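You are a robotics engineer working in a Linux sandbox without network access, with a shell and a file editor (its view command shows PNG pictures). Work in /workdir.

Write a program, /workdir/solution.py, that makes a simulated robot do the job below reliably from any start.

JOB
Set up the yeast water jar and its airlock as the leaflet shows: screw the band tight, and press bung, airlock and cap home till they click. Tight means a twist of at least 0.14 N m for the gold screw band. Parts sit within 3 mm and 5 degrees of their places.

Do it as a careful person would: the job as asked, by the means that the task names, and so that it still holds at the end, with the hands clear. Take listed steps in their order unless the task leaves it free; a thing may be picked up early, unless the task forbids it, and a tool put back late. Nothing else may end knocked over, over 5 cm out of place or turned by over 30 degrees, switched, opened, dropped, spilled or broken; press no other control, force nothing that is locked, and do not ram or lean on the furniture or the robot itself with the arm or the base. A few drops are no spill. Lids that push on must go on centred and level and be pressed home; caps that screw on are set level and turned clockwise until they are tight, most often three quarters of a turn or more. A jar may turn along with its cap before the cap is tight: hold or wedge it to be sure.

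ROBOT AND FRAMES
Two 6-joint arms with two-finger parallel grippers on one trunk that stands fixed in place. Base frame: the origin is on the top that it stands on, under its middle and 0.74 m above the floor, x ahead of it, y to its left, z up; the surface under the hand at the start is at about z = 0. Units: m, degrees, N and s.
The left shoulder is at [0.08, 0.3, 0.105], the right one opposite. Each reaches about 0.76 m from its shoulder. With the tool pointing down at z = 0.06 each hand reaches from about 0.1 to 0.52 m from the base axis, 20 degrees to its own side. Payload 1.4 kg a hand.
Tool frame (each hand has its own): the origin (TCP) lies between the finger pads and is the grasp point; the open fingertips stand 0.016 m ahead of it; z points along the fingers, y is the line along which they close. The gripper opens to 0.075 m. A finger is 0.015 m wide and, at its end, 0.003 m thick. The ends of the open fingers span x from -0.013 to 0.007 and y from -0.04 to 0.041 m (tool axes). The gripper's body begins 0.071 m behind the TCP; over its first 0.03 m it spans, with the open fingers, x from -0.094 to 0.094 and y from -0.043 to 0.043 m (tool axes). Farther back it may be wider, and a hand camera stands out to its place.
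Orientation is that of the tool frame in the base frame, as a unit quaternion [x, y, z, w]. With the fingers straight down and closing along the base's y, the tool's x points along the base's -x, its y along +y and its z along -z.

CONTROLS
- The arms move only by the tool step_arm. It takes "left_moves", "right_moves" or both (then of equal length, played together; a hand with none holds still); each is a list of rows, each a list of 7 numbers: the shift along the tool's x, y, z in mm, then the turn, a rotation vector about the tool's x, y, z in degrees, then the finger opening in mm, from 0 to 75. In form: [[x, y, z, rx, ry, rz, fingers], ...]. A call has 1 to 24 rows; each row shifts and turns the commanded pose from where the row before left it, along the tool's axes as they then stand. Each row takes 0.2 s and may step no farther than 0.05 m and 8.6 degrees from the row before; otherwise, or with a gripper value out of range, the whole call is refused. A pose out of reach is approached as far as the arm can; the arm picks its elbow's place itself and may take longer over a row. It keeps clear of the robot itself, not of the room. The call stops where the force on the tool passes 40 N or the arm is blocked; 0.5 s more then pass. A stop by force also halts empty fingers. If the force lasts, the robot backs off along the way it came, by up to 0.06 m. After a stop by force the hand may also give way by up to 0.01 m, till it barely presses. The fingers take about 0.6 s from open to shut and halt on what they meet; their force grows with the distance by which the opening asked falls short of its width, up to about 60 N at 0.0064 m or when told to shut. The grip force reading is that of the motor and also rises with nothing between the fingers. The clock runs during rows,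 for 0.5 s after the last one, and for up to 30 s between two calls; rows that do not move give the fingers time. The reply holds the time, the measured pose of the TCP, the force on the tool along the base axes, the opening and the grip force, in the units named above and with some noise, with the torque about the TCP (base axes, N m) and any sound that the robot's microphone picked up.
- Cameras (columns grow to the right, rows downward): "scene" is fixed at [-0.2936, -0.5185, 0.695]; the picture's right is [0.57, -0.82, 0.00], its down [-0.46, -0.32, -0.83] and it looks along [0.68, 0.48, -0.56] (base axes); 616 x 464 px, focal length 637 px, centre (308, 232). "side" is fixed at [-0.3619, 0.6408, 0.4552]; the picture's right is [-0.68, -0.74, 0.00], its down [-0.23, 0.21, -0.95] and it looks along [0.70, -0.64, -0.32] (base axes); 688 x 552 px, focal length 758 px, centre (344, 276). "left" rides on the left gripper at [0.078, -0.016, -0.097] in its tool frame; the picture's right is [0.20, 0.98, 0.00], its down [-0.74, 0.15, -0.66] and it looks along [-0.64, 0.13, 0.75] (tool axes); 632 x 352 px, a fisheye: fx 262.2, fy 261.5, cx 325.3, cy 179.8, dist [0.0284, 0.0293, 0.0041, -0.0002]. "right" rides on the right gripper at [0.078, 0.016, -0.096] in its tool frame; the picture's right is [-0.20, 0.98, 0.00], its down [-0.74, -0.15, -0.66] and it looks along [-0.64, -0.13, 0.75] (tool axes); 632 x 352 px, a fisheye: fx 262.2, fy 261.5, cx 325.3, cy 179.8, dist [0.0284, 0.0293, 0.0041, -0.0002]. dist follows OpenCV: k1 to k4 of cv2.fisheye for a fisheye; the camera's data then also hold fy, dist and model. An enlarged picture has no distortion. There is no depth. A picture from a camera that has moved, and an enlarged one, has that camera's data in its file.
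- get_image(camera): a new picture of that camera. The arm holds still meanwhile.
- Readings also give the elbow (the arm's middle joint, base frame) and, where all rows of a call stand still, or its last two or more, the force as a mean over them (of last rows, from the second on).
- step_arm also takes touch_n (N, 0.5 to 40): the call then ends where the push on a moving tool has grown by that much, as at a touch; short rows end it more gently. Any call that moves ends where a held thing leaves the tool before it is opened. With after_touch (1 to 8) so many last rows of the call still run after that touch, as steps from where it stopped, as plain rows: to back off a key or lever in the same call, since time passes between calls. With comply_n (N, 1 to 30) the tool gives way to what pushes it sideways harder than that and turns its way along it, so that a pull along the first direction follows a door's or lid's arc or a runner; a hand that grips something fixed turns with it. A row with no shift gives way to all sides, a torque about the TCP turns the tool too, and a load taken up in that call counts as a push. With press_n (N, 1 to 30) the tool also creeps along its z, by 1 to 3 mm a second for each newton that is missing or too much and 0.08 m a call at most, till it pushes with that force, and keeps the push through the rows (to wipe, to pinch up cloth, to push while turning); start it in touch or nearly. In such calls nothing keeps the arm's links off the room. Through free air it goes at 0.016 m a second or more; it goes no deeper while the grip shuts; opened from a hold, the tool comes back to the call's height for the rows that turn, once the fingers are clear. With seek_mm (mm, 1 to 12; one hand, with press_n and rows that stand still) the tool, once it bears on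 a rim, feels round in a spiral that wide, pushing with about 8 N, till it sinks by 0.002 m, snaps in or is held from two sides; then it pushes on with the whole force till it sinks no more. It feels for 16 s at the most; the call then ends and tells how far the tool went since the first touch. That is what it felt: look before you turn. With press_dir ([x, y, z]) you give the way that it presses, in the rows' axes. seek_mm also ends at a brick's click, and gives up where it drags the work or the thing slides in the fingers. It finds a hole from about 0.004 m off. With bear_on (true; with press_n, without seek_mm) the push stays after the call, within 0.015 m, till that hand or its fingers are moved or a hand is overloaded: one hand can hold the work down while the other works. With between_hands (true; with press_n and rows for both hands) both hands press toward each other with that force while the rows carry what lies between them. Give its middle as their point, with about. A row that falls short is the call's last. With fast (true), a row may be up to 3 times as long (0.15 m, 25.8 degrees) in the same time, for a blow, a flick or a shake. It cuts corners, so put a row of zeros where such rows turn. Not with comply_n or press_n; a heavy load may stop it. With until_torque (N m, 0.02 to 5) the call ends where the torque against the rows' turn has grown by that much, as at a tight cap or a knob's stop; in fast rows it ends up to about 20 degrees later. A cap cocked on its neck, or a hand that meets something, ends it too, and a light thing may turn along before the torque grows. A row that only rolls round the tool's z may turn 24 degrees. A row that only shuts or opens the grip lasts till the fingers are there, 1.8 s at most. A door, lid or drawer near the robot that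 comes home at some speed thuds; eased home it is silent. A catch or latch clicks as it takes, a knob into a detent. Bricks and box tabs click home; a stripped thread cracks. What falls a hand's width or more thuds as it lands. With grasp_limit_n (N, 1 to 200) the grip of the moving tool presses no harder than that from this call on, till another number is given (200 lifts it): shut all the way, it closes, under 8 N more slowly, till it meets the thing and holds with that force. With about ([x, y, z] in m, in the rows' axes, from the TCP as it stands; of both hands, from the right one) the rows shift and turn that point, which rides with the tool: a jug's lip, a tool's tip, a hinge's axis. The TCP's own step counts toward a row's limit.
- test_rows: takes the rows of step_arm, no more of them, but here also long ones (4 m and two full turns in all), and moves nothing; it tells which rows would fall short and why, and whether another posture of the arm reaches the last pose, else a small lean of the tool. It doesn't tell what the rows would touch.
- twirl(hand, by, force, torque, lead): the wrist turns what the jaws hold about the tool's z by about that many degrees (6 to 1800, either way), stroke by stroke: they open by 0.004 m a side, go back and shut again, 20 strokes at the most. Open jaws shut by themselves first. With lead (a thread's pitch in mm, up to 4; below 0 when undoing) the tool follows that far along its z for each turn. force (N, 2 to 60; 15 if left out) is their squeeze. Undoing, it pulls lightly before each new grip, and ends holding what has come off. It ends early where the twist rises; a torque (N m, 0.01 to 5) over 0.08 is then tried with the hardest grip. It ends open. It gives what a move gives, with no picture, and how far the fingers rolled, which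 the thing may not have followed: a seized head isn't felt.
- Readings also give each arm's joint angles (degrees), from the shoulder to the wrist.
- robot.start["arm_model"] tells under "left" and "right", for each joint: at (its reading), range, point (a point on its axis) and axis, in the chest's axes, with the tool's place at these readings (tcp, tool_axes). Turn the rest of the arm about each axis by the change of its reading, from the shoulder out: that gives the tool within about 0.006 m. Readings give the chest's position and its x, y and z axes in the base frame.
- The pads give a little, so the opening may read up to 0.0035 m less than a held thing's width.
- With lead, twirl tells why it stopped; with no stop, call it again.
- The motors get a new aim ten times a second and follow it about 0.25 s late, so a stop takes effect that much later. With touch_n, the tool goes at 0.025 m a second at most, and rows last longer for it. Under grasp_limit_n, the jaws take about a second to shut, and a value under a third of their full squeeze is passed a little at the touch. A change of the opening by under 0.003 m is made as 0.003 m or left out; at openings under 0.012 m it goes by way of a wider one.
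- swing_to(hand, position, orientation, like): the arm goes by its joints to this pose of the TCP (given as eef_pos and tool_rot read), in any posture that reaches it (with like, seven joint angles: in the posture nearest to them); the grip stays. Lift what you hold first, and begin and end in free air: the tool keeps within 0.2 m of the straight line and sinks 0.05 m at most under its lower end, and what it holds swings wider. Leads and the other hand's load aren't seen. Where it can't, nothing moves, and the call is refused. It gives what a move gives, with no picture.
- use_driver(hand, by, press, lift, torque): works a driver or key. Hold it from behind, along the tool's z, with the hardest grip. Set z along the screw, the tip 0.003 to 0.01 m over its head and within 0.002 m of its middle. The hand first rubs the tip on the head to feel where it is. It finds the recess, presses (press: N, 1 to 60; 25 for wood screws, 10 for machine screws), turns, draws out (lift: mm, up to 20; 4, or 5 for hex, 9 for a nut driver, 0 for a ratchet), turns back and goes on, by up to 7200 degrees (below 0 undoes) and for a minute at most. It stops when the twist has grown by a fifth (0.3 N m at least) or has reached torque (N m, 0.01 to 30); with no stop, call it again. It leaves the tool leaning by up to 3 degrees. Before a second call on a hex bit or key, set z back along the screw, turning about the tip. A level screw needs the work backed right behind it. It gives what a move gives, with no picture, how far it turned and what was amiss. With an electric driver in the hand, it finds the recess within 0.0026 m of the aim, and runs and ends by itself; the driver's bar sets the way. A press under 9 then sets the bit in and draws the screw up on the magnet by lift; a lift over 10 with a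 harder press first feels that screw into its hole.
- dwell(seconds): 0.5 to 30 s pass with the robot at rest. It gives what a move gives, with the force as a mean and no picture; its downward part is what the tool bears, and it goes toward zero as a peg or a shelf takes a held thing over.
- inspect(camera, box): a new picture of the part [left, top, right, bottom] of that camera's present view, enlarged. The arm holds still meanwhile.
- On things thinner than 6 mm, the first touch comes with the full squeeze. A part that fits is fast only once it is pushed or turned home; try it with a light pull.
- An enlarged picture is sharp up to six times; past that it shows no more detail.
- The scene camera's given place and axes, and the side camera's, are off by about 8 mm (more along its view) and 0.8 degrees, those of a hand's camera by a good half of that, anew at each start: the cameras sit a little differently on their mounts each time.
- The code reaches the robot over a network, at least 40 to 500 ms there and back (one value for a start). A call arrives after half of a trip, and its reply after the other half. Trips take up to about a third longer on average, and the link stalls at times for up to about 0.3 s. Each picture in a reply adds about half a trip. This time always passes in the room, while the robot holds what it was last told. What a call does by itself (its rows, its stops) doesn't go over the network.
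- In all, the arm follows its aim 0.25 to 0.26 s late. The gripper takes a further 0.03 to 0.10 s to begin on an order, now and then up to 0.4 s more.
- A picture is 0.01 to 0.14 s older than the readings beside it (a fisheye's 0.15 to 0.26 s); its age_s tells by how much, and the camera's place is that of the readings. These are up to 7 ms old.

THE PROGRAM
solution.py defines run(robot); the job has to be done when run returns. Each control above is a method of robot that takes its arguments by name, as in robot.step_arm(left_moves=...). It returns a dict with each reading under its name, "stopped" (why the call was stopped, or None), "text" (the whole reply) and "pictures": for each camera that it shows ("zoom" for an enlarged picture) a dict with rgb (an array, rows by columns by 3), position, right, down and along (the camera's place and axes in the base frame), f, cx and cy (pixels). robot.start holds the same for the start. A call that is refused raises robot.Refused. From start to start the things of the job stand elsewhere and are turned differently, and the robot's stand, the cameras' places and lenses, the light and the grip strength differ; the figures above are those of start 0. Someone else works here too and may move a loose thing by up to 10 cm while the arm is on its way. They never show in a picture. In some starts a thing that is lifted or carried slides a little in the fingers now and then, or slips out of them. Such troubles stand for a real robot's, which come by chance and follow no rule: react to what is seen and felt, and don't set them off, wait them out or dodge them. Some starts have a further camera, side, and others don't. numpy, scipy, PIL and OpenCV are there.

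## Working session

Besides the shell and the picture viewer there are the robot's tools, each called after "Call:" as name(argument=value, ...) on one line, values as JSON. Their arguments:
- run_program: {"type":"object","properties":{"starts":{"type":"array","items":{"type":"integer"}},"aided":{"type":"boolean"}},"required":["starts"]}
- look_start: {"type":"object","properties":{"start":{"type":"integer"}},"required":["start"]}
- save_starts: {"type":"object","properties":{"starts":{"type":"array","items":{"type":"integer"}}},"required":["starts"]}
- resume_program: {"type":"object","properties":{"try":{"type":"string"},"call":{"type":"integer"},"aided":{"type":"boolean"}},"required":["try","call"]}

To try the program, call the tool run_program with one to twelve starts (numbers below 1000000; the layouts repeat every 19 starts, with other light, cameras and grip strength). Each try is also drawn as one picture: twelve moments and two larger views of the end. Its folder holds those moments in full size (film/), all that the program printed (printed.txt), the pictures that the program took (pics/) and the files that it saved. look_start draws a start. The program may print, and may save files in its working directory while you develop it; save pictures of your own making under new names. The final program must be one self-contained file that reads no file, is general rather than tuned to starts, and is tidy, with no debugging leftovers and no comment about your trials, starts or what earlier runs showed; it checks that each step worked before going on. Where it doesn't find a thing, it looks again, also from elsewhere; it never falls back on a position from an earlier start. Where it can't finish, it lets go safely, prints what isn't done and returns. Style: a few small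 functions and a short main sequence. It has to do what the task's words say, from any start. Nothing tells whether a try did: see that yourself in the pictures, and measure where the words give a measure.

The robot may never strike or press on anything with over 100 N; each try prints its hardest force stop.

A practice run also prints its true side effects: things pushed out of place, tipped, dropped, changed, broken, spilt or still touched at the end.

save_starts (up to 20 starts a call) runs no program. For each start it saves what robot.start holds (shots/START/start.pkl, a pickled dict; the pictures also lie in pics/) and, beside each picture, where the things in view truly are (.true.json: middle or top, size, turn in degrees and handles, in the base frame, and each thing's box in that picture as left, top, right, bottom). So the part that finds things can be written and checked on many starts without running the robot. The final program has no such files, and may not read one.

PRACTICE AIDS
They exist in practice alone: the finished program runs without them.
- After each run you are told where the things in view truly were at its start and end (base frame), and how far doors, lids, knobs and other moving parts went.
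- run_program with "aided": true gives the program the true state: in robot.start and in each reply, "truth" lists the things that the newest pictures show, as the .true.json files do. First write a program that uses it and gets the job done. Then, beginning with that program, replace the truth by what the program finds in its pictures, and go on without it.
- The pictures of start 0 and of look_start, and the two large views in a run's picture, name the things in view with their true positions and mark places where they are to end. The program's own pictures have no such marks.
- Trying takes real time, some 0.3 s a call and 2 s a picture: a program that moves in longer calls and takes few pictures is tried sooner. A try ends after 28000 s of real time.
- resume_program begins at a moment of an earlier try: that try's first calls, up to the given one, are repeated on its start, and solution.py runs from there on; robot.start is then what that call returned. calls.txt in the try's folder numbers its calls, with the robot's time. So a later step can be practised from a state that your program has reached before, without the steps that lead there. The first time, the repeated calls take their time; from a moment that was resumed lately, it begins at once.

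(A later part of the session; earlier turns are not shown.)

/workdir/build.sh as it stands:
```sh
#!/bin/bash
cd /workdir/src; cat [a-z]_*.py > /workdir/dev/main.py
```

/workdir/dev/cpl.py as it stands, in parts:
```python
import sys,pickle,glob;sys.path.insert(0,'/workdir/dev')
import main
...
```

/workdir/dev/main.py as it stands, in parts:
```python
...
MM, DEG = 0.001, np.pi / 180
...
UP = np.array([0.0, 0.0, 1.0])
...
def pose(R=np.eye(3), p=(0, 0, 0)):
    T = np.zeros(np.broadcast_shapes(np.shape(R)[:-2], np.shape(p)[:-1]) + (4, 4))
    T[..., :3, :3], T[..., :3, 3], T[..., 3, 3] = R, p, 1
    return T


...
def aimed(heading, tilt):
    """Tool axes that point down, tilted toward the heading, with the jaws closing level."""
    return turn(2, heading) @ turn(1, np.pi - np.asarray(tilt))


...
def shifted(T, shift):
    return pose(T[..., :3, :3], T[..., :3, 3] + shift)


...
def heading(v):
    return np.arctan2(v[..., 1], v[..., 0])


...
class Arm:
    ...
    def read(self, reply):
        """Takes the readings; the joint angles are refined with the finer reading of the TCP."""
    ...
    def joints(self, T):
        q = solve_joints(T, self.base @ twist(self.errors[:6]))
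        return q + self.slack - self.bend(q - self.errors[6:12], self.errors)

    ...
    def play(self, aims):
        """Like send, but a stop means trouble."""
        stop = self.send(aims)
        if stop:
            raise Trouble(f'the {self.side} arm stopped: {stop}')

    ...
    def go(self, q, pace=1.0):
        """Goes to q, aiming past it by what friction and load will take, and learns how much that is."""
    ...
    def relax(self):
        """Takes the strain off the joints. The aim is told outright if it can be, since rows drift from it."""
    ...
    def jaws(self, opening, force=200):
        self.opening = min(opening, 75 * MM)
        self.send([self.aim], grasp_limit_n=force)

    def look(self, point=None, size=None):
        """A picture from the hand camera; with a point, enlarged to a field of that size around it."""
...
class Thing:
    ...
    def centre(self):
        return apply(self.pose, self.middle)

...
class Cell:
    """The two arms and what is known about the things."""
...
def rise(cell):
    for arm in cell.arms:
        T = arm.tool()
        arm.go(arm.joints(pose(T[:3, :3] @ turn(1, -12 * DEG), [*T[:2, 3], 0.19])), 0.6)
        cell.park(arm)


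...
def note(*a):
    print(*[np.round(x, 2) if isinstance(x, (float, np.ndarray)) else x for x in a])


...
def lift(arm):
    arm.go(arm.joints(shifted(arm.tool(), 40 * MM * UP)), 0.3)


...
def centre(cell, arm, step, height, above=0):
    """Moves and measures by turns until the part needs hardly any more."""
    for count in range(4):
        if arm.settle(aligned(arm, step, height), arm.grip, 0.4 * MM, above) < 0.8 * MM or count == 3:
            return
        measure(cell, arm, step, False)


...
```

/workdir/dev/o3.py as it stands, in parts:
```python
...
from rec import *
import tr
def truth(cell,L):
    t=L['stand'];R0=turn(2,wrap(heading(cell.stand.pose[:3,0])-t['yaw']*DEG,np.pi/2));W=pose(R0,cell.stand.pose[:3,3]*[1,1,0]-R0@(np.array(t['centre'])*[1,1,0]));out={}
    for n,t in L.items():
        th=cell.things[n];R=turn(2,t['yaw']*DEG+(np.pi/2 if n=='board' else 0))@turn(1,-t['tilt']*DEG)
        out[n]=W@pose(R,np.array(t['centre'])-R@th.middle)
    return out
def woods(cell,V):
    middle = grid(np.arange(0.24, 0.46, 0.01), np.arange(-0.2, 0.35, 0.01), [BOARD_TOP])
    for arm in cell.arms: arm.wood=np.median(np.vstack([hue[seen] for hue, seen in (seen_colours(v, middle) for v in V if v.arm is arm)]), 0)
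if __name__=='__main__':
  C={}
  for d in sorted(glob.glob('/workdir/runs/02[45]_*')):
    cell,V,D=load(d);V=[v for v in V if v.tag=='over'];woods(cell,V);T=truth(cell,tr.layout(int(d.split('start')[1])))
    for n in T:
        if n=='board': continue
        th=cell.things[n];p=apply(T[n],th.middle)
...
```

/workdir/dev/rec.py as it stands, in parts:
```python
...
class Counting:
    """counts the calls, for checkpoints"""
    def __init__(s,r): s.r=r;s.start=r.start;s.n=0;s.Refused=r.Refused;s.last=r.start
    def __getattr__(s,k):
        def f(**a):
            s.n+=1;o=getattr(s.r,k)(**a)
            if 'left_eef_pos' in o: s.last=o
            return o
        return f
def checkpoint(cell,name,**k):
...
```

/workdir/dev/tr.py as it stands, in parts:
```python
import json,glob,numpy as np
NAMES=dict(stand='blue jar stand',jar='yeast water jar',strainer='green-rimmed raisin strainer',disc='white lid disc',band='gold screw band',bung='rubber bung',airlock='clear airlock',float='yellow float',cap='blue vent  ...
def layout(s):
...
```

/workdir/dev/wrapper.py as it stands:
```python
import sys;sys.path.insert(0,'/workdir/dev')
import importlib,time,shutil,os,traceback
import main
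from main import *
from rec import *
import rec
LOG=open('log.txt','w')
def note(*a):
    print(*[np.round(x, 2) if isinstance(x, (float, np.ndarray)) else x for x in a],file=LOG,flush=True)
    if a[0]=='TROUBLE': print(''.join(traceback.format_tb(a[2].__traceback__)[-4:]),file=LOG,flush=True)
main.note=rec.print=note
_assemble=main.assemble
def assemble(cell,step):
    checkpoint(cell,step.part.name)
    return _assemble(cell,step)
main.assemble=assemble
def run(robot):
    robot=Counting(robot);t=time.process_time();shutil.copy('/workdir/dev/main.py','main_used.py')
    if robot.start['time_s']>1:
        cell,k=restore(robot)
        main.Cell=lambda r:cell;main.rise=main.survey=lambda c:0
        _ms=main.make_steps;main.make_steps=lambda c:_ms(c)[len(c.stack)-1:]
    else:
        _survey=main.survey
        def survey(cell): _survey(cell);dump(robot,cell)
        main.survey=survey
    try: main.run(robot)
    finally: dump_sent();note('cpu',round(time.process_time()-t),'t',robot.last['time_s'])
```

```bash
cd /workdir; for d in runs/027_*; do echo $d $(stat -c %y $d/main_used.py | cut -c12-19) $(stat -c %y $d/log.txt | cut -c12-19) $(tail -1 $d/log.txt) $(wc -l < $d/calls.txt) $(ls $d/pics | wc -l); done; ls runs/027_start134 | head -20; df -h /workdir | tail -1; du -sh runs
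```

```text
runs/027_start134 14:15:51 15:47:27 cpu 331 t 2272.6 1605 416
runs/027_start135 14:15:51 15:14:16 cpu 208 t 1420.5 998 308
runs/027_start136 14:17:29 15:21:39 cpu 228 t 1743.6 1026 324
runs/027_start137 14:16:39 15:26:13 cpu 368 t 2111.1 1342 484
runs/027_start138 14:16:39 15:21:02 cpu 230 t 1765.5 1206 290
runs/027_start139 14:16:39 15:06:38 cpu 190 t 1252.5 916 270
runs/027_start140 14:16:36 15:11:07 cpu 200 t 1393.9 941 294
runs/027_start142 14:15:51 15:02:59 cpu 235 t 1544.2 836 300
runs/027_start144 14:17:29 15:26:05 cpu 241 t 2006.6 1322 306
runs/027_start147 14:17:24 15:12:41 cpu 208 t 1372.3 944 276
runs/027_start150 14:17:26 15:39:08 cpu 304 t 2355.1 1622 472
runs/027_start151 14:15:50 15:21:52 cpu 394 t 1897.4 973 266
calls.txt
film
film.png
log.txt
main_used.py
pics
printed.txt
rec.pkl
sent.pkl
show00.jpg
show01.jpg
show02.jpg
show03.jpg
show04.jpg
show05.jpg
show06.jpg
show07.jpg
show08.jpg
show09.jpg
show10.jpg
/dev/vda        252G  4.9G   77G   6% /
3.1G	runs
```

```bash
cd /workdir; cat > solution.py <<'EOF'
import sys;sys.path.insert(0,'/workdir/dev')
import main
from main import *
np.set_printoptions(linewidth=200,suppress=True,precision=2)
def run(robot):
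    cell=Cell(robot);arm=cell.arms[0]
    t={x['name']:x for x in robot.start['truth']}['green-rimmed raisin strainer']
    print(t)
    c=np.array(t['centre']);rise(cell)
    T=pose(aimed(heading(c-arm.base[:3,3]),10*DEG),c+[0,0,.012])
    arm.go(arm.joints(shifted(T,.06*UP)),.6);arm.go(arm.joints(T),.3)
    show=lambda s:print(s,arm.reply['time_s'],arm.gap,arm.reply['left_grip_force'],arm.q/DEG,arm.force,repr(arm.reply['text'][:80]))
    arm.jaws(0,15);show('shut');arm.relax();show('relax');arm.relax();show('relax');arm.play([arm.aim]);show('row')
    lift(arm);show('lift');arm.relax();show('relax');arm.look();arm.play([arm.aim]);show('row')
    arm.go(arm.joints(T),.3);show('down');arm.relax();show('relax');arm.jaws(.075);show('open')
EOF
```

```text
(no output)
```

Call:
run_program(starts=[57], aided=true)

```text
start 57: the program crashed; ended at 17 s after 6 calls; force stops 0; side effects: none; picture: runs/030_start57/film.png
truly, at the start (base frame, m): blue jar stand middle [0.335, 0.037, 0.032], turned 177.0 degrees; yeast water jar middle [0.444, 0.188, 0.075], turned 178.0 degrees; green-rimmed raisin strainer middle [0.225, 0.233, 0.027], turned -21.0 degrees; white lid disc middle [0.31, 0.33, 0.022], turned -90.0 degrees; yellow float middle [0.25, -0.186, 0.03], turned -43.0 degrees; gold screw band middle [0.385, 0.278, 0.022], turned -8.0 degrees; rubber bung middle [0.212, 0.076, 0.024], turned -100.0 degrees; clear airlock middle [0.344, -0.156, 0.031], turned 12.0 degrees; blue vent cap middle [0.344, -0.229, 0.018], turned -39.0 degrees; airlock rest middle [0.41, -0.095, 0.023], turned -90.0 degrees; airlock board middle [0.37, 0.07, 0.006], turned -90.0 degrees; airlock leaflet middle [0.645, -0.17, 0.133], turned -90.0 degrees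; napkin middle [0.548, -0.566, 0.026], its own corners [[0.475, -0.494, 0.001], [0.531, -0.618, 0.001], [0.5, -0.659, 0.01], [0.69, -0.5, 0.003]], 23% lying open; dark trug handle middle [0.425, 0.69, 0.008], turned -90.0 degrees; trug middle [0.593, 0.667, 0.065], turned -93.0 degrees
truly, at the end (base frame, m): blue jar stand middle [0.335, 0.037, 0.032], turned 177.0 degrees; yeast water jar middle [0.444, 0.188, 0.075], turned 178.0 degrees; green-rimmed raisin strainer middle [0.225, 0.233, 0.027], turned -21.0 degrees; white lid disc middle [0.31, 0.33, 0.022], turned -90.0 degrees; yellow float middle [0.25, -0.186, 0.03], turned -43.0 degrees; gold screw band middle [0.385, 0.278, 0.022], turned -8.0 degrees; rubber bung middle [0.212, 0.076, 0.024], turned -100.0 degrees; clear airlock middle [0.344, -0.156, 0.031], turned 12.0 degrees; blue vent cap middle [0.344, -0.229, 0.018], turned -39.0 degrees; airlock board middle [0.37, 0.07, 0.006], turned -90.0 degrees; airlock rest middle [0.41, -0.095, 0.023], turned -90.0 degrees; napkin middle [0.548, -0.566, 0.026], its own corners [[0.475, -0.494, 0.001], [0.531, -0.618, 0.001], [0.5, -0.659, 0.01], [0.69, -0.5, 0.003]], 23% lying open
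{'name': 'green-rimmed raisin strainer', 'centre': [0.225, 0.233, 0.027], 'size': [0.046, 0.046, 0.029], 'yaw': -21.0, 'tilt': 0, 'foot_top_z': [0.012, 0.041]}
Traceback (most recent call last):
  File "solution.py", line 11, in run
    arm.go(arm.joints(shifted(T,.06*UP)),.6);arm.go(arm.joints(T),.3)
                                             ~~~~~~^^^^^^^^^^^^^^^^^^
  File "/workdir/dev/main.py", line 245, in go
    self.play([start] + self.glide(start, q + self.load(q) + ahead, pace))
    ~~~~~~~~~^^^^^^^^^^^^^^^^^^^^^^^^^^^^^^^^^^^^^^^^^^^^^^^^^^^^^^^^^^^^^
  File "/workdir/dev/main.py", line 233, in play
    raise Trouble(f'the {self.side} arm stopped: {stop}')
main.Trouble: the left arm stopped: out of reach
```

```bash
cd /workdir; sed -i "s/'green-rimmed raisin strainer'/'white lid disc'/; s/c+\[0,0,.012\]/c+[0,0,.018]/" solution.py
```

```text
(no output)
```

Call:
run_program(starts=[57], aided=true)

```text
start 57: the program ran to its end; ended at 33 s after 18 calls; force stops 0; side effects: none; picture: runs/031_start57/film.png
truly, at the start (base frame, m): blue jar stand middle [0.335, 0.037, 0.032], turned 177.0 degrees; yeast water jar middle [0.444, 0.188, 0.075], turned 178.0 degrees; green-rimmed raisin strainer middle [0.225, 0.233, 0.027], turned -21.0 degrees; white lid disc middle [0.31, 0.33, 0.022], turned -90.0 degrees; yellow float middle [0.25, -0.186, 0.03], turned -43.0 degrees; gold screw band middle [0.385, 0.278, 0.022], turned -8.0 degrees; rubber bung middle [0.212, 0.076, 0.024], turned -100.0 degrees; clear airlock middle [0.344, -0.156, 0.031], turned 12.0 degrees; blue vent cap middle [0.344, -0.229, 0.018], turned -39.0 degrees; airlock rest middle [0.41, -0.095, 0.023], turned -90.0 degrees; airlock board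 middle [0.37, 0.07, 0.006], turned -90.0 degrees; airlock leaflet middle [0.645, -0.17, 0.133], turned -90.0 degrees; napkin middle [0.548, -0.566, 0.026], its own corners [[0.475, -0.494, 0.001], [0.531, -0.618, 0.001], [0.5, -0.659, 0.01], [0.69, -0.5, 0.003]], 23% lying open; dark trug handle middle [0.425, 0.69, 0.008], turned -90.0 degrees; trug middle [0.593, 0.667, 0.065], turned -93.0 degrees
truly, at the end (base frame, m): blue jar stand middle [0.335, 0.037, 0.032], turned 177.0 degrees; yeast water jar middle [0.444, 0.188, 0.075], turned 178.0 degrees; green-rimmed raisin strainer middle [0.225, 0.233, 0.027], turned -21.0 degrees; white lid disc middle [0.315, 0.331, 0.022], turned -90.0 degrees; yellow float middle [0.25, -0.186, 0.03], turned -43.0 degrees; gold screw band middle [0.385, 0.278, 0.022], turned -8.0 degrees; rubber bung middle [0.212, 0.076, 0.024], turned -100.0 degrees; clear airlock middle [0.344, -0.156, 0.031], turned 12.0 degrees; blue vent cap middle [0.344, -0.229, 0.018], turned -39.0 degrees; airlock board middle [0.37, 0.07, 0.006], turned -90.0 degrees; dark trug handle middle [0.425, 0.69, 0.008], turned -90.0 degrees; napkin middle [0.548, -0.566, 0.026], its own corners [[0.475, -0.494, 0.001], [0.531, -0.618, 0.001], [0.5, -0.659, 0.01], [0.69, -0.5, 0.003]], 23% lying open; airlock rest middle [0.41, -0.095, 0.023], turned -90.0 degrees; trug middle [0.593, 0.667, 0.065], turned -93.0 degrees
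{'name': 'white lid disc', 'centre': [0.31, 0.33, 0.022], 'size': [0.046, 0.046, 0.02], 'yaw': -90.0, 'tilt': 0, 'foot_top_z': [0.012, 0.032]}
shut 19.5 0.026 11.8 [  6.79  -0.99 124.4   46.19   0.01  -0.1 ] [0.5 0.3 0.8] 'time_s: 19.5\nleft_eef_pos: [0.3113, 0.3298, 0.0398]\nleft_tool_rot: [-0.06, 0.994'
relax 20.6 0.026 11.9 [  6.89  -1.   124.4   46.2    0.1   -0.1 ] [-0.1 -0.3 -0.1] 'time_s: 20.6\nleft_eef_pos: [0.3113, 0.33, 0.0399]\nleft_tool_rot: [-0.06, 0.994, '
relax 21.7 0.026 12.0 [  6.89  -1.01 124.39  46.21   0.1   -0.1 ] [-0.3 -0.2  0. ] 'time_s: 21.7\nleft_eef_pos: [0.3113, 0.33, 0.04]\nleft_tool_rot: [-0.06, 0.994, 0.'
row 22.7 0.026 12.0 [  6.89  -1.01 124.39  46.21   0.1   -0.1 ] [-0.3  0.   0.2] 'time_s: 22.7\nleft_eef_pos: [0.3113, 0.33, 0.04]\nleft_tool_rot: [-0.06, 0.994, 0.'
lift 24.8 0.026 11.7 [  6.83  -3.32 117.57  55.49   0.08  -0.1 ] [-0.3 -0.1 -1.6] 'time_s: 24.8\nleft_eef_pos: [0.3105, 0.3297, 0.0784]\nleft_tool_rot: [-0.06, 0.994'
relax 25.9 0.026 12.1 [  6.8   -3.31 117.6   55.82   0.    -0.1 ] [ 0.9 -0.1 -0.1] 'time_s: 25.9\nleft_eef_pos: [0.3089, 0.3296, 0.0782]\nleft_tool_rot: [-0.06, 0.994'
row 28.6 0.026 11.5 [  6.91  -3.33 117.65  55.79   0.09  -0.1 ] [ 0.1 -0.2 -0.9] 'time_s: 28.6\nleft_eef_pos: [0.3088, 0.3298, 0.0781]\nleft_tool_rot: [-0.06, 0.994'
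down 30.5 0.026 11.9 [  6.81  -0.62 123.77  46.59  -0.     0.  ] [ 0.4 -0.1  1.4] 'time_s: 30.5\nleft_eef_pos: [0.3128, 0.3302, 0.041]\nleft_tool_rot: [-0.06, 0.994,'
relax 31.6 0.026 12.3 [  6.82  -0.66 123.71  46.17  -0.01  -0.1 ] [ 0.5  0.1 -1.3] 'time_s: 31.6\nleft_eef_pos: [0.315, 0.3305, 0.0413]\nleft_tool_rot: [-0.06, 0.994,'
open 33.0 0.075 0.0 [  6.93  -0.66 123.71  46.17   0.08  -0.1 ] [-0.8  0.5 -0.5] 'time_s: 33.0\nleft_eef_pos: [0.315, 0.3307, 0.0413]\nleft_tool_rot: [-0.061, 0.994'
```

```bash
cd /workdir; python3 - <<'EOF'
s=open('dev/rec.py').read()
s=s.replace("            if 'left_eef_pos' in o: s.last=o\n","            if 'left_eef_pos' in o: s.last=o\n            if o.get('truth'): s.truth={t['name']:t for t in o['truth']}\n")
open('dev/rec.py','w').write(s)
s=open('dev/wrapper.py').read()
s=s.replace("def run(robot):","""import tr
def truly(cell,things):
    T=getattr(cell.arms[0].robot,'truth',{})
    for th in things:
        t=T.get(tr.NAMES[th.name])
        if t and 'centre' in t and th.pose is not None: note('   truth',th.name,np.array(t['centre'])/MM,t.get('tilt'),'believed',th.centre()/MM,np.arccos(min(1,th.pose[2,2]))/DEG)
_check=main.check
def check(cell,arm,step):
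    try: return _check(cell,arm,step)
    finally: truly(cell,[*cell.stack[-2:],step.part])
main.check=check
_find=main.find
def find(cell,thing):
    _find(cell,thing);truly(cell,[thing])
main.find=find
def run(robot):""")
s=s.replace("a[2].__traceback__)[-4:]),file=LOG,flush=True)","a[2].__traceback__)[-4:]),file=LOG,flush=True)")
open('dev/wrapper.py','w').write(s)
EOF
grep -n "class Counting" -A 12 dev/rec.py; sed -i 's/def __init__(s,r): s.r=r;s.start=r.start;s.n=0;/def __init__(s,r): s.truth={};s.r=r;s.start=r.start;s.n=0;/' dev/rec.py; ./build.sh; cp dev/main.py dev/main_032.py; cp dev/wrapper.py solution.py; cd /tmp && python3 -c "
import runpy;runpy.run_path('/workdir/solution.py')"
```

```text
38:class Counting:
39-    """counts the calls, for checkpoints"""
40-    def __init__(s,r): s.r=r;s.start=r.start;s.n=0;s.Refused=r.Refused;s.last=r.start
41-    def __getattr__(s,k):
42-        def f(**a):
43-            s.n+=1;o=getattr(s.r,k)(**a)
44-            if 'left_eef_pos' in o: s.last=o
45-            if o.get('truth'): s.truth={t['name']:t for t in o['truth']}
46-            return o
47-        return f
48-def checkpoint(cell,name,**k):
49-    rb=cell.arms[0].robot;cell.arms[0].relax()
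50-    keep=[(a.robot,a.reply) for a in cell.arms]
```

Call:
run_program(starts=[152,160,162,164,165,167,168,153,156,161,163,170], aided=true)

```text
start 152: the program ran to its end; ended at 2064 s after 1132 calls; force stops 0; side effects: none; picture: runs/032_start152/film.png
truly, at the start (base frame, m): blue jar stand middle [0.335, 0.037, 0.032], turned 177.0 degrees; yeast water jar middle [0.444, 0.188, 0.075], turned 178.0 degrees; green-rimmed raisin strainer middle [0.225, 0.233, 0.027], turned -21.0 degrees; white lid disc middle [0.31, 0.33, 0.022], turned -90.0 degrees; yellow float middle [0.25, -0.186, 0.03], turned -43.0 degrees; gold screw band middle [0.385, 0.278, 0.022], turned -8.0 degrees; rubber bung middle [0.212, 0.076, 0.024], turned -100.0 degrees; clear airlock middle [0.344, -0.156, 0.031], turned 12.0 degrees; blue vent cap middle [0.344, -0.229, 0.018], turned -39.0 degrees; airlock rest middle [0.41, -0.095, 0.023], turned -90.0 degrees; airlock board middle [0.37, 0.07, 0.006], turned -90.0 degrees; airlock leaflet middle [0.645, -0.17, 0.133], turned -90.0 degrees; napkin middle [0.548, -0.566, 0.026], its own corners [[0.475, -0.494, 0.001], [0.531, -0.618, 0.001], [0.5, -0.659, 0.01], [0.69, -0.5, 0.003]], 23% lying open; dark trug handle middle [0.425, 0.69, 0.008], turned -90.0 degrees; trug middle [0.593, 0.667, 0.065], turned -93.0 degrees
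truly, at the end (base frame, m): blue jar stand middle [0.335, 0.037, 0.032], turned 176.0 degrees; yeast water jar middle [0.335, 0.037, 0.087], turned 175.0 degrees; green-rimmed raisin strainer middle [0.336, 0.036, 0.141], turned -73.0 degrees; white lid disc middle [0.336, 0.036, 0.159], turned 167.0 degrees; yellow float middle [0.337, 0.035, 0.206], turned -27.0 degrees; gold screw band middle [0.335, 0.037, 0.151], turned 157.0 degrees; rubber bung middle [0.336, 0.036, 0.168], turned -85.0 degrees; clear airlock middle [0.336, 0.036, 0.198], turned -69.0 degrees; blue vent cap middle [0.336, 0.036, 0.232], turned -20.0 degrees; dark trug handle middle [0.425, 0.69, 0.008], turned -90.0 degrees; napkin middle [0.548, -0.566, 0.026], its own corners [[0.475, -0.494, 0.001], [0.531, -0.618, 0.001], [0.5, -0.659, 0.01], [0.69, -0.5, 0.003]], 23% lying open
strainer: the strainer is not where it was
disc: no hand can take the disc as it lies
disc: no hand can take the disc as it lies
disc: no hand can take the disc as it lies
disc: no hand can take the disc as it lies
disc: no hand can take the disc as it lies
Done.

start 160: the program ran to its end; ended at 1203 s after 697 calls; force stops 0; side effects: yj bung is still touched; picture: runs/032_start160/film.png
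truly, at the start (base frame, m): blue jar stand middle [0.382, 0.215, 0.032], turned 94.0 degrees; yeast water jar middle [0.435, 0.346, 0.075], turned 74.0 degrees; green-rimmed raisin strainer middle [0.221, 0.157, 0.027], turned 12.0 degrees; white lid disc middle [0.328, 0.373, 0.022], turned 59.0 degrees; yellow float middle [0.228, -0.067, 0.03], turned -45.0 degrees; gold screw band middle [0.424, 0.477, 0.022], turned 82.0 degrees; rubber bung middle [0.291, -0.016, 0.024], turned 165.0 degrees; clear airlock middle [0.463, 0.103, 0.031], turned 82.0 degrees; blue vent cap middle [0.439, -0.147, 0.018], turned 148.0 degrees; airlock board middle [0.37, 0.17, 0.006], turned -90.0 degrees; airlock rest middle [0.41, 0.005, 0.023], turned -90.0 degrees; napkin middle [0.548, -0.466, 0.026], its own corners [[0.475, -0.394, 0.001], [0.531, -0.518, 0.001], [0.5, -0.559, 0.01], [0.69, -0.4, 0.003]], 23% lying open; airlock leaflet middle [0.645, -0.07, 0.133], turned -90.0 degrees
truly, at the end (base frame, m): blue jar stand middle [0.382, 0.215, 0.032], turned 94.0 degrees; yeast water jar middle [0.382, 0.215, 0.087], turned 92.0 degrees; green-rimmed raisin strainer middle [0.382, 0.215, 0.141], turned 7.0 degrees; white lid disc middle [0.382, 0.215, 0.159], turned 26.0 degrees; yellow float middle [0.228, -0.067, 0.03], turned -45.0 degrees; gold screw band middle [0.382, 0.215, 0.151], turned -133.0 degrees; rubber bung middle [0.387, 0.18, 0.192], turned -144.0 degrees; clear airlock middle [0.463, 0.103, 0.031], turned 82.0 degrees; blue vent cap middle [0.439, -0.147, 0.018], turned 148.0 degrees; airlock board middle [0.37, 0.17, 0.006], turned -90.0 degrees; airlock rest middle [0.41, 0.005, 0.023], turned -90.0 degrees; airlock leaflet middle [0.645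, -0.07, 0.133], turned -90.0 degrees
bung: the left arm has no free way
bung: the left arm has no free way
bung: the left arm has no free way
bung: the left arm has no free way
bung: the disc is not where it was
bung: the left arm cannot reach that far
bung: the left arm cannot reach that far
bung: the left arm cannot reach that far
Not done: bung, airlock, float, cap

start 162: the program ran to its end; ended at 1565 s after 907 calls; force stops 0; side effects: none; picture: runs/032_start162/film.png
truly, at the start (base frame, m): blue jar stand middle [0.435, 0.081, 0.032], turned 38.0 degrees; yeast water jar middle [0.435, 0.381, 0.075], turned -116.0 degrees; green-rimmed raisin strainer middle [0.237, 0.194, 0.027], turned -82.0 degrees; white lid disc middle [0.31, 0.33, 0.022], turned -90.0 degrees; yellow float middle [0.275, 0.134, 0.03], turned 16.0 degrees; gold screw band middle [0.503, 0.26, 0.022], turned 121.0 degrees; rubber bung middle [0.248, -0.174, 0.024], turned 107.0 degrees; clear airlock middle [0.504, -0.099, 0.031], turned -45.0 degrees; blue vent cap middle [0.43, -0.189, 0.018], turned -108.0 degrees; airlock rest middle [0.41, -0.095, 0.023], turned -90.0 degrees; airlock board middle [0.37, 0.07, 0.006], turned -90.0 degrees; airlock leaflet middle [0.645, -0.17, 0.133], turned -90.0 degrees; napkin middle [0.548, -0.566, 0.026], its own corners [[0.475, -0.494, 0.001], [0.531, -0.618, 0.001], [0.5, -0.659, 0.01], [0.69, -0.5, 0.003]], 23% lying open; dark trug handle middle [0.425, 0.69, 0.008], turned -90.0 degrees
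truly, at the end (base frame, m): blue jar stand middle [0.435, 0.081, 0.032], turned 38.0 degrees; yeast water jar middle [0.435, 0.081, 0.087], turned -144.0 degrees; green-rimmed raisin strainer middle [0.436, 0.081, 0.141], turned -53.0 degrees; white lid disc middle [0.437, 0.081, 0.159], turned -114.0 degrees; yellow float middle [0.436, 0.08, 0.206], turned -6.0 degrees; gold screw band middle [0.435, 0.081, 0.151], turned -108.0 degrees; rubber bung middle [0.437, 0.081, 0.168], turned 142.0 degrees; clear airlock middle [0.437, 0.081, 0.198], turned -95.0 degrees; blue vent cap middle [0.437, 0.081, 0.232], turned -97.0 degrees; dark trug handle middle [0.425, 0.69, 0.008], turned -90.0 degrees; napkin middle [0.548, -0.566, 0.026], its own corners [[0.475, -0.494, 0.001], [0.531, -0.618, 0.001], [0.5, -0.659, 0.01], [0.69, -0.5, 0.003]], 23% lying open
Done.

start 164: the program ran to its end; ended at 1485 s after 869 calls; force stops 0; side effects: none; picture: runs/032_start164/film.png
truly, at the start (base frame, m): blue jar stand middle [0.39, 0.019, 0.032], turned -135.0 degrees; yeast water jar middle [0.382, 0.254, 0.075], turned -156.0 degrees; green-rimmed raisin strainer middle [0.166, 0.199, 0.027], turned -58.0 degrees; white lid disc middle [0.26, 0.28, 0.022], turned -90.0 degrees; yellow float middle [0.184, 0.008, 0.03], turned 19.0 degrees; gold screw band middle [0.358, 0.34, 0.022], turned 11.0 degrees; rubber bung middle [0.159, -0.17, 0.024], turned -71.0 degrees; clear airlock middle [0.441, -0.221, 0.031], turned -18.0 degrees; blue vent cap middle [0.306, -0.283, 0.018], turned -148.0 degrees; airlock rest middle [0.36, -0.145, 0.023], turned -90.0 degrees; airlock leaflet middle [0.595, -0.22, 0.133], turned -90.0 degrees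; airlock board middle [0.32, 0.02, 0.006], turned -90.0 degrees; napkin middle [0.498, -0.616, 0.026], its own corners [[0.425, -0.544, 0.001], [0.481, -0.668, 0.001], [0.45, -0.709, 0.01], [0.64, -0.55, 0.003]], 23% lying open; dark trug handle middle [0.375, 0.64, 0.008], turned -90.0 degrees; trug middle [0.544, 0.631, 0.065], turned -93.0 degrees
truly, at the end (base frame, m): blue jar stand middle [0.391, 0.019, 0.032], turned -135.0 degrees; yeast water jar middle [0.391, 0.018, 0.087], turned 134.0 degrees; green-rimmed raisin strainer middle [0.391, 0.018, 0.141], turned -110.0 degrees; white lid disc middle [0.392, 0.018, 0.159], turned -120.0 degrees; yellow float middle [0.393, 0.018, 0.206], turned 46.0 degrees; gold screw band middle [0.391, 0.018, 0.151], turned 138.0 degrees; rubber bung middle [0.392, 0.018, 0.169], turned -36.0 degrees; clear airlock middle [0.392, 0.018, 0.198], turned 177.0 degrees; blue vent cap middle [0.392, 0.018, 0.232], turned -121.0 degrees; dark trug handle middle [0.375, 0.64, 0.008], turned -90.0 degrees; napkin middle [0.498, -0.616, 0.026], its own corners [[0.425, -0.544, 0.001], [0.481, -0.668, 0.001], [0.45, -0.709, 0.01], [0.64, -0.55, 0.003]], 23% lying open; trug middle [0.544, 0.631, 0.065], turned -93.0 degrees; airlock rest middle [0.36, -0.145, 0.023], turned -90.0 degrees
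Done.

start 165: the program ran to its end; ended at 1229 s after 793 calls; force stops 0; side effects: none; picture: runs/032_start165/film.png
truly, at the start (base frame, m): blue jar stand middle [0.337, 0.036, 0.032], turned 88.0 degrees; yeast water jar middle [0.506, 0.339, 0.075], turned -14.0 degrees; green-rimmed raisin strainer middle [0.257, 0.265, 0.027], turned -178.0 degrees; white lid disc middle [0.31, 0.33, 0.022], turned -90.0 degrees; yellow float middle [0.21, -0.211, 0.03], turned -82.0 degrees; gold screw band middle [0.373, 0.157, 0.022], turned -79.0 degrees; rubber bung middle [0.277, 0.134, 0.024], turned 75.0 degrees; clear airlock middle [0.494, 0.007, 0.031], turned -77.0 degrees; blue vent cap middle [0.37, -0.24, 0.018], turned 38.0 degrees; airlock rest middle [0.41, -0.095, 0.023], turned -90.0 degrees; airlock board middle [0.37, 0.07, 0.006], turned -90.0 degrees; airlock leaflet middle [0.645, -0.17, 0.133], turned -90.0 degrees; napkin middle [0.548, -0.566, 0.026], its own corners [[0.475, -0.494, 0.001], [0.531, -0.618, 0.001], [0.5, -0.659, 0.01], [0.69, -0.5, 0.003]], 23% lying open; dark trug handle middle [0.425, 0.69, 0.008], turned -90.0 degrees
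truly, at the end (base frame, m): blue jar stand middle [0.338, 0.036, 0.032], turned 88.0 degrees; yeast water jar middle [0.338, 0.036, 0.087], turned -4.0 degrees; green-rimmed raisin strainer middle [0.338, 0.036, 0.141], turned 105.0 degrees; white lid disc middle [0.339, 0.037, 0.159], turned -161.0 degrees; yellow float middle [0.339, 0.037, 0.206], turned -51.0 degrees; gold screw band middle [0.338, 0.036, 0.151], turned 136.0 degrees; rubber bung middle [0.339, 0.037, 0.169], turned 93.0 degrees; clear airlock middle [0.339, 0.037, 0.198], turned 83.0 degrees; blue vent cap middle [0.339, 0.037, 0.232], turned 60.0 degrees; dark trug handle middle [0.425, 0.69, 0.008], turned -90.0 degrees; napkin middle [0.548, -0.566, 0.026], its own corners [[0.475, -0.494, 0.001], [0.531, -0.618, 0.001], [0.5, -0.659, 0.01], [0.69, -0.5, 0.003]], 23% lying open
Done.

start 167: the program ran to its end; ended at 1321 s after 841 calls; force stops 0; side effects: none; picture: runs/032_start167/film.png
truly, at the start (base frame, m): blue jar stand middle [0.342, 0.013, 0.032], turned -166.0 degrees; yeast water jar middle [0.477, 0.094, 0.075], turned 5.0 degrees; green-rimmed raisin strainer middle [0.229, 0.199, 0.027], turned 19.0 degrees; white lid disc middle [0.328, 0.168, 0.022], turned 6.0 degrees; yellow float middle [0.202, -0.015, 0.03], turned 164.0 degrees; gold screw band middle [0.48, 0.324, 0.022], turned 100.0 degrees; rubber bung middle [0.272, -0.103, 0.024], turned 87.0 degrees; clear airlock middle [0.506, -0.106, 0.031], turned 53.0 degrees; blue vent cap middle [0.401, -0.35, 0.018], turned 93.0 degrees; airlock rest middle [0.41, -0.145, 0.023], turned -90.0 degrees; airlock leaflet middle [0.645, -0.22, 0.133], turned -90.0 degrees; airlock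 board middle [0.37, 0.02, 0.006], turned -90.0 degrees; dark trug handle middle [0.425, 0.64, 0.008], turned -90.0 degrees; napkin middle [0.548, -0.616, 0.026], its own corners [[0.475, -0.544, 0.001], [0.531, -0.668, 0.001], [0.5, -0.709, 0.01], [0.69, -0.55, 0.003]], 23% lying open; trug middle [0.593, 0.642, 0.065], turned -92.0 degrees
truly, at the end (base frame, m): blue jar stand middle [0.342, 0.013, 0.032], turned -166.0 degrees; yeast water jar middle [0.342, 0.013, 0.087], turned -78.0 degrees; green-rimmed raisin strainer middle [0.343, 0.014, 0.141], turned -40.0 degrees; white lid disc middle [0.343, 0.014, 0.159], turned -17.0 degrees; yellow float middle [0.343, 0.014, 0.206], turned -177.0 degrees; gold screw band middle [0.342, 0.013, 0.151], turned -147.0 degrees; rubber bung middle [0.343, 0.014, 0.169], turned 124.0 degrees; clear airlock middle [0.343, 0.014, 0.198], turned -77.0 degrees; blue vent cap middle [0.343, 0.014, 0.232], turned 136.0 degrees; dark trug handle middle [0.425, 0.64, 0.008], turned -90.0 degrees; napkin middle [0.548, -0.616, 0.026], its own corners [[0.475, -0.544, 0.001], [0.531, -0.668, 0.001], [0.5, -0.709, 0.01], [0.69, -0.55, 0.003]], 23% lying open; airlock rest middle [0.41, -0.145, 0.023], turned -90.0 degrees
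Done.

start 168: the program ran to its end; ended at 1284 s after 921 calls; force stops 0; side effects: none; picture: runs/032_start168/film.png
truly, at the start (base frame, m): blue jar stand middle [0.46, 0.067, 0.032], turned -89.0 degrees; yeast water jar middle [0.401, 0.254, 0.075], turned 83.0 degrees; green-rimmed raisin strainer middle [0.28, 0.144, 0.027], turned -64.0 degrees; white lid disc middle [0.31, 0.33, 0.022], turned -90.0 degrees; yellow float middle [0.176, -0.015, 0.012], turned -90.0 degrees; gold screw band middle [0.365, 0.434, 0.022], turned 171.0 degrees; rubber bung middle [0.216, 0.167, 0.024], turned -58.0 degrees; clear airlock middle [0.411, -0.28, 0.031], turned -83.0 degrees; blue vent cap middle [0.366, -0.189, 0.018], turned -13.0 degrees; airlock rest middle [0.41, -0.095, 0.023], turned -90.0 degrees; airlock board middle [0.37, 0.07, 0.006], turned -90.0 degrees; airlock leaflet middle [0.645, -0.17, 0.133], turned -90.0 degrees; napkin middle [0.548, -0.566, 0.026], its own corners [[0.475, -0.494, 0.001], [0.531, -0.618, 0.001], [0.5, -0.659, 0.01], [0.69, -0.5, 0.003]], 23% lying open; dark trug handle middle [0.425, 0.69, 0.008], turned -90.0 degrees
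truly, at the end (base frame, m): blue jar stand middle [0.46, 0.067, 0.032], turned -89.0 degrees; yeast water jar middle [0.46, 0.067, 0.087], turned 89.0 degrees; green-rimmed raisin strainer middle [0.461, 0.067, 0.141], turned -62.0 degrees; white lid disc middle [0.461, 0.067, 0.159], turned -111.0 degrees; yellow float middle [0.462, 0.067, 0.206], turned 14.0 degrees; gold screw band middle [0.46, 0.067, 0.151], turned -19.0 degrees; rubber bung middle [0.461, 0.067, 0.168], turned -12.0 degrees; clear airlock middle [0.461, 0.067, 0.198], turned -163.0 degrees; blue vent cap middle [0.461, 0.067, 0.232], turned 21.0 degrees; dark trug handle middle [0.425, 0.69, 0.008], turned -90.0 degrees; napkin middle [0.548, -0.566, 0.026], its own corners [[0.475, -0.494, 0.001], [0.531, -0.618, 0.001], [0.5, -0.659, 0.01], [0.69, -0.5, 0.003]], 23% lying open
Done.

start 153: the program ran to its end; ended at 1291 s after 837 calls; force stops 0; side effects: none; picture: runs/032_start153/film.png
truly, at the start (base frame, m): blue jar stand middle [0.357, 0.101, 0.032], turned 108.0 degrees; yeast water jar middle [0.49, 0.179, 0.075], turned -169.0 degrees; green-rimmed raisin strainer middle [0.225, 0.218, 0.027], turned -116.0 degrees; white lid disc middle [0.321, 0.251, 0.022], turned 177.0 degrees; yellow float middle [0.175, 0.042, 0.012], turned -90.0 degrees; gold screw band middle [0.505, 0.3, 0.022], turned -50.0 degrees; rubber bung middle [0.229, -0.094, 0.024], turned 87.0 degrees; clear airlock middle [0.44, -0.038, 0.031], turned -11.0 degrees; blue vent cap middle [0.367, -0.177, 0.018], turned 69.0 degrees; airlock rest middle [0.41, -0.095, 0.023], turned -90.0 degrees; airlock board middle [0.37, 0.07, 0.006], turned -90.0 degrees; airlock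 leaflet middle [0.65, -0.155, 0.133], turned -90.0 degrees; napkin middle [0.548, -0.566, 0.026], its own corners [[0.475, -0.494, 0.001], [0.531, -0.618, 0.001], [0.5, -0.659, 0.01], [0.69, -0.5, 0.003]], 23% lying open; dark trug handle middle [0.425, 0.69, 0.008], turned -90.0 degrees; trug middle [0.593, 0.683, 0.065], turned -94.0 degrees
truly, at the end (base frame, m): blue jar stand middle [0.357, 0.101, 0.032], turned 108.0 degrees; yeast water jar middle [0.358, 0.101, 0.087], turned 106.0 degrees; green-rimmed raisin strainer middle [0.358, 0.101, 0.141], turned -167.0 degrees; white lid disc middle [0.358, 0.101, 0.159], turned 149.0 degrees; yellow float middle [0.359, 0.102, 0.206], turned 71.0 degrees; gold screw band middle [0.358, 0.101, 0.151], turned 59.0 degrees; rubber bung middle [0.358, 0.101, 0.168], turned 117.0 degrees; clear airlock middle [0.358, 0.101, 0.198], turned -172.0 degrees; blue vent cap middle [0.358, 0.101, 0.232], turned 106.0 degrees; dark trug handle middle [0.425, 0.69, 0.008], turned -90.0 degrees; napkin middle [0.548, -0.566, 0.026], its own corners [[0.475, -0.494, 0.001], [0.531, -0.618, 0.001], [0.5, -0.659, 0.01], [0.69, -0.5, 0.003]], 23% lying open
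Done.

start 156: the program ran to its end; ended at 1571 s after 917 calls; force stops 0; side effects: none; picture: runs/032_start156/film.png
truly, at the start (base frame, m): blue jar stand middle [0.329, 0.002, 0.032], turned -70.0 degrees; yeast water jar middle [0.324, 0.197, 0.075], turned -163.0 degrees; green-rimmed raisin strainer middle [0.163, 0.202, 0.027], turned 13.0 degrees; white lid disc middle [0.26, 0.28, 0.022], turned -90.0 degrees; yellow float middle [0.229, -0.289, 0.03], turned -175.0 degrees; gold screw band middle [0.382, 0.336, 0.022], turned -14.0 degrees; rubber bung middle [0.223, -0.211, 0.024], turned 143.0 degrees; clear airlock middle [0.411, -0.268, 0.031], turned 69.0 degrees; blue vent cap middle [0.336, -0.283, 0.018], turned 19.0 degrees; airlock rest middle [0.36, -0.145, 0.023], turned -90.0 degrees; airlock leaflet middle [0.595, -0.22, 0.133], turned -90.0 degrees; airlock board middle [0.32, 0.02, 0.006], turned -90.0 degrees; napkin middle [0.498, -0.616, 0.026], its own corners [[0.425, -0.544, 0.001], [0.481, -0.668, 0.001], [0.45, -0.709, 0.01], [0.64, -0.55, 0.003]], 23% lying open; dark trug handle middle [0.375, 0.64, 0.008], turned -90.0 degrees; trug middle [0.547, 0.63, 0.065], turned -93.0 degrees
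truly, at the end (base frame, m): blue jar stand middle [0.329, 0.002, 0.032], turned -70.0 degrees; yeast water jar middle [0.329, 0.002, 0.087], turned 108.0 degrees; green-rimmed raisin strainer middle [0.33, 0.003, 0.141], turned 9.0 degrees; white lid disc middle [0.331, 0.003, 0.159], turned -114.0 degrees; yellow float middle [0.332, 0.005, 0.206], turned -147.0 degrees; gold screw band middle [0.329, 0.002, 0.151], turned 88.0 degrees; rubber bung middle [0.331, 0.003, 0.168], turned -149.0 degrees; clear airlock middle [0.331, 0.003, 0.198], turned -168.0 degrees; blue vent cap middle [0.331, 0.003, 0.232], turned 65.0 degrees; dark trug handle middle [0.375, 0.64, 0.008], turned -90.0 degrees; napkin middle [0.498, -0.616, 0.026], its own corners [[0.425, -0.544, 0.001], [0.481, -0.668, 0.001], [0.45, -0.709, 0.01], [0.64, -0.55, 0.003]], 23% lying open; airlock rest middle [0.36, -0.145, 0.023], turned -90.0 degrees; trug middle [0.547, 0.63, 0.065], turned -93.0 degrees
disc: the disc is not where it was
Done.

start 161: the program ran to its end; ended at 1324 s after 888 calls; force stops 0; side effects: none; picture: runs/032_start161/film.png
truly, at the start (base frame, m): blue jar stand middle [0.3, 0.12, 0.032], turned -90.0 degrees; yeast water jar middle [0.421, 0.103, 0.075], turned 110.0 degrees; green-rimmed raisin strainer middle [0.165, 0.178, 0.027], turned -180.0 degrees; white lid disc middle [0.26, 0.38, 0.022], turned -90.0 degrees; yellow float middle [0.25, -0.209, 0.03], turned 73.0 degrees; gold screw band middle [0.454, 0.292, 0.022], turned 128.0 degrees; rubber bung middle [0.192, 0.087, 0.024], turned 45.0 degrees; clear airlock middle [0.326, -0.24, 0.031], turned -142.0 degrees; blue vent cap middle [0.448, -0.147, 0.018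], turned 152.0 degrees; airlock board middle [0.32, 0.12, 0.006], turned -90.0 degrees; airlock leaflet middle [0.595, -0.12, 0.133], turned -90.0 degrees; napkin middle [0.498, -0.516, 0.026], its own corners [[0.425, -0.444, 0.001], [0.481, -0.568, 0.001], [0.45, -0.609, 0.01], [0.64, -0.45, 0.003]], 23% lying open; airlock rest middle [0.36, -0.045, 0.023], turned -90.0 degrees
truly, at the end (base frame, m): blue jar stand middle [0.3, 0.12, 0.032], turned -90.0 degrees; yeast water jar middle [0.3, 0.119, 0.087], turned 178.0 degrees; green-rimmed raisin strainer middle [0.301, 0.119, 0.141], turned 145.0 degrees; white lid disc middle [0.302, 0.119, 0.159], turned -174.0 degrees; yellow float middle [0.304, 0.118, 0.206], turned 114.0 degrees; gold screw band middle [0.3, 0.119, 0.151], turned -69.0 degrees; rubber bung middle [0.302, 0.119, 0.168], turned 66.0 degrees; clear airlock middle [0.302, 0.119, 0.198], turned -139.0 degrees; blue vent cap middle [0.302, 0.119, 0.232], turned 160.0 degrees; napkin middle [0.498, -0.516, 0.026], its own corners [[0.425, -0.444, 0.001], [0.481, -0.568, 0.001], [0.45, -0.609, 0.01], [0.64, -0.45, 0.003]], 23% lying open; dark trug handle middle [0.375, 0.74, 0.008], turned -90.0 degrees; airlock board middle [0.32, 0.12, 0.006], turned -90.0 degrees
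Done.

start 163: the program ran to its end; ended at 1158 s after 836 calls; force stops 0; side effects: none; picture: runs/032_start163/film.png
truly, at the start (base frame, m): blue jar stand middle [0.376, -0.076, 0.032], turned 0.0 degrees; yeast water jar middle [0.397, 0.283, 0.075], turned 120.0 degrees; green-rimmed raisin strainer middle [0.255, -0.189, 0.027], turned 75.0 degrees; white lid disc middle [0.31, 0.23, 0.022], turned -90.0 degrees; yellow float middle [0.232, -0.123, 0.03], turned 15.0 degrees; gold screw band middle [0.515, -0.008, 0.022], turned -68.0 degrees; rubber bung middle [0.218, -0.073, 0.024], turned 117.0 degrees; clear airlock middle [0.461, -0.306, 0.031], turned 37.0 degrees; blue vent cap middle [0.429, -0.384, 0.018], turned 107.0 degrees; airlock rest middle [0.41, -0.195, 0.023], turned -90.0 degrees; airlock leaflet middle [0.645, -0.27, 0.133], turned -90.0 degrees; airlock board middle [0.37, -0.03, 0.006], turned -90.0 degrees; dark trug handle middle [0.425, 0.59, 0.008], turned -90.0 degrees; trug middle [0.598, 0.564, 0.065], turned -93.0 degrees; napkin middle [0.548, -0.666, 0.026], its own corners [[0.475, -0.594, 0.001], [0.531, -0.718, 0.001], [0.5, -0.759, 0.01], [0.69, -0.6, 0.003]], 23% lying open
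truly, at the end (base frame, m): blue jar stand middle [0.376, -0.076, 0.032], turned 0.0 degrees; yeast water jar middle [0.376, -0.076, 0.087], turned -2.0 degrees; green-rimmed raisin strainer middle [0.377, -0.075, 0.141], turned 86.0 degrees; white lid disc middle [0.377, -0.075, 0.159], turned -118.0 degrees; yellow float middle [0.379, -0.075, 0.206], turned 36.0 degrees; gold screw band middle [0.376, -0.076, 0.151], turned 55.0 degrees; rubber bung middle [0.377, -0.075, 0.169], turned 81.0 degrees; clear airlock middle [0.377, -0.075, 0.198], turned -88.0 degrees; blue vent cap middle [0.378, -0.075, 0.232], turned 157.0 degrees; airlock rest middle [0.41, -0.195, 0.023], turned -90.0 degrees; napkin middle [0.548, -0.666, 0.026], its own corners [[0.475, -0.594, 0.001], [0.531, -0.718, 0.001], [0.5, -0.759, 0.01], [0.69, -0.6, 0.003]], 23% lying open; trug middle [0.598, 0.564, 0.065], turned -93.0 degrees
Done.

start 170: the program ran to its end; ended at 1375 s after 957 calls; force stops 0; side effects: none; picture: runs/032_start170/film.png
truly, at the start (base frame, m): blue jar stand middle [0.284, 0.014, 0.032], turned -135.0 degrees; yeast water jar middle [0.433, 0.05, 0.075], turned -109.0 degrees; green-rimmed raisin strainer middle [0.162, 0.205, 0.027], turned 35.0 degrees; white lid disc middle [0.26, 0.28, 0.022], turned -90.0 degrees; yellow float middle [0.129, 0.014, 0.012], turned 95.0 degrees; gold screw band middle [0.383, 0.282, 0.022], turned -90.0 degrees; rubber bung middle [0.221, -0.114, 0.024], turned 2.0 degrees; clear airlock middle [0.435, -0.28, 0.031], turned -117.0 degrees; blue vent cap middle [0.301, -0.244, 0.018], turned -23.0 degrees; airlock rest middle [0.36, -0.145, 0.023], turned -90.0 degrees; airlock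 leaflet middle [0.595, -0.22, 0.133], turned -90.0 degrees; airlock board middle [0.32, 0.02, 0.006], turned -90.0 degrees; napkin middle [0.498, -0.616, 0.026], its own corners [[0.425, -0.544, 0.001], [0.481, -0.668, 0.001], [0.45, -0.709, 0.01], [0.64, -0.55, 0.003]], 23% lying open; dark trug handle middle [0.375, 0.64, 0.008], turned -90.0 degrees; trug middle [0.542, 0.63, 0.065], turned -89.0 degrees
truly, at the end (base frame, m): blue jar stand middle [0.284, 0.014, 0.032], turned -135.0 degrees; yeast water jar middle [0.284, 0.013, 0.087], turned -137.0 degrees; green-rimmed raisin strainer middle [0.284, 0.013, 0.141], turned -25.0 degrees; white lid disc middle [0.285, 0.012, 0.159], turned -107.0 degrees; yellow float middle [0.285, 0.013, 0.206], turned 170.0 degrees; gold screw band middle [0.284, 0.013, 0.151], turned 46.0 degrees; rubber bung middle [0.285, 0.012, 0.168], turned 0.0 degrees; clear airlock middle [0.285, 0.012, 0.198], turned -87.0 degrees; blue vent cap middle [0.285, 0.012, 0.232], turned -8.0 degrees; dark trug handle middle [0.375, 0.64, 0.008], turned -90.0 degrees; napkin middle [0.498, -0.616, 0.026], its own corners [[0.425, -0.544, 0.001], [0.481, -0.668, 0.001], [0.45, -0.709, 0.01], [0.64, -0.55, 0.003]], 23% lying open; trug middle [0.542, 0.63, 0.065], turned -89.0 degrees; airlock rest middle [0.36, -0.145, 0.023], turned -90.0 degrees
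Done.
```

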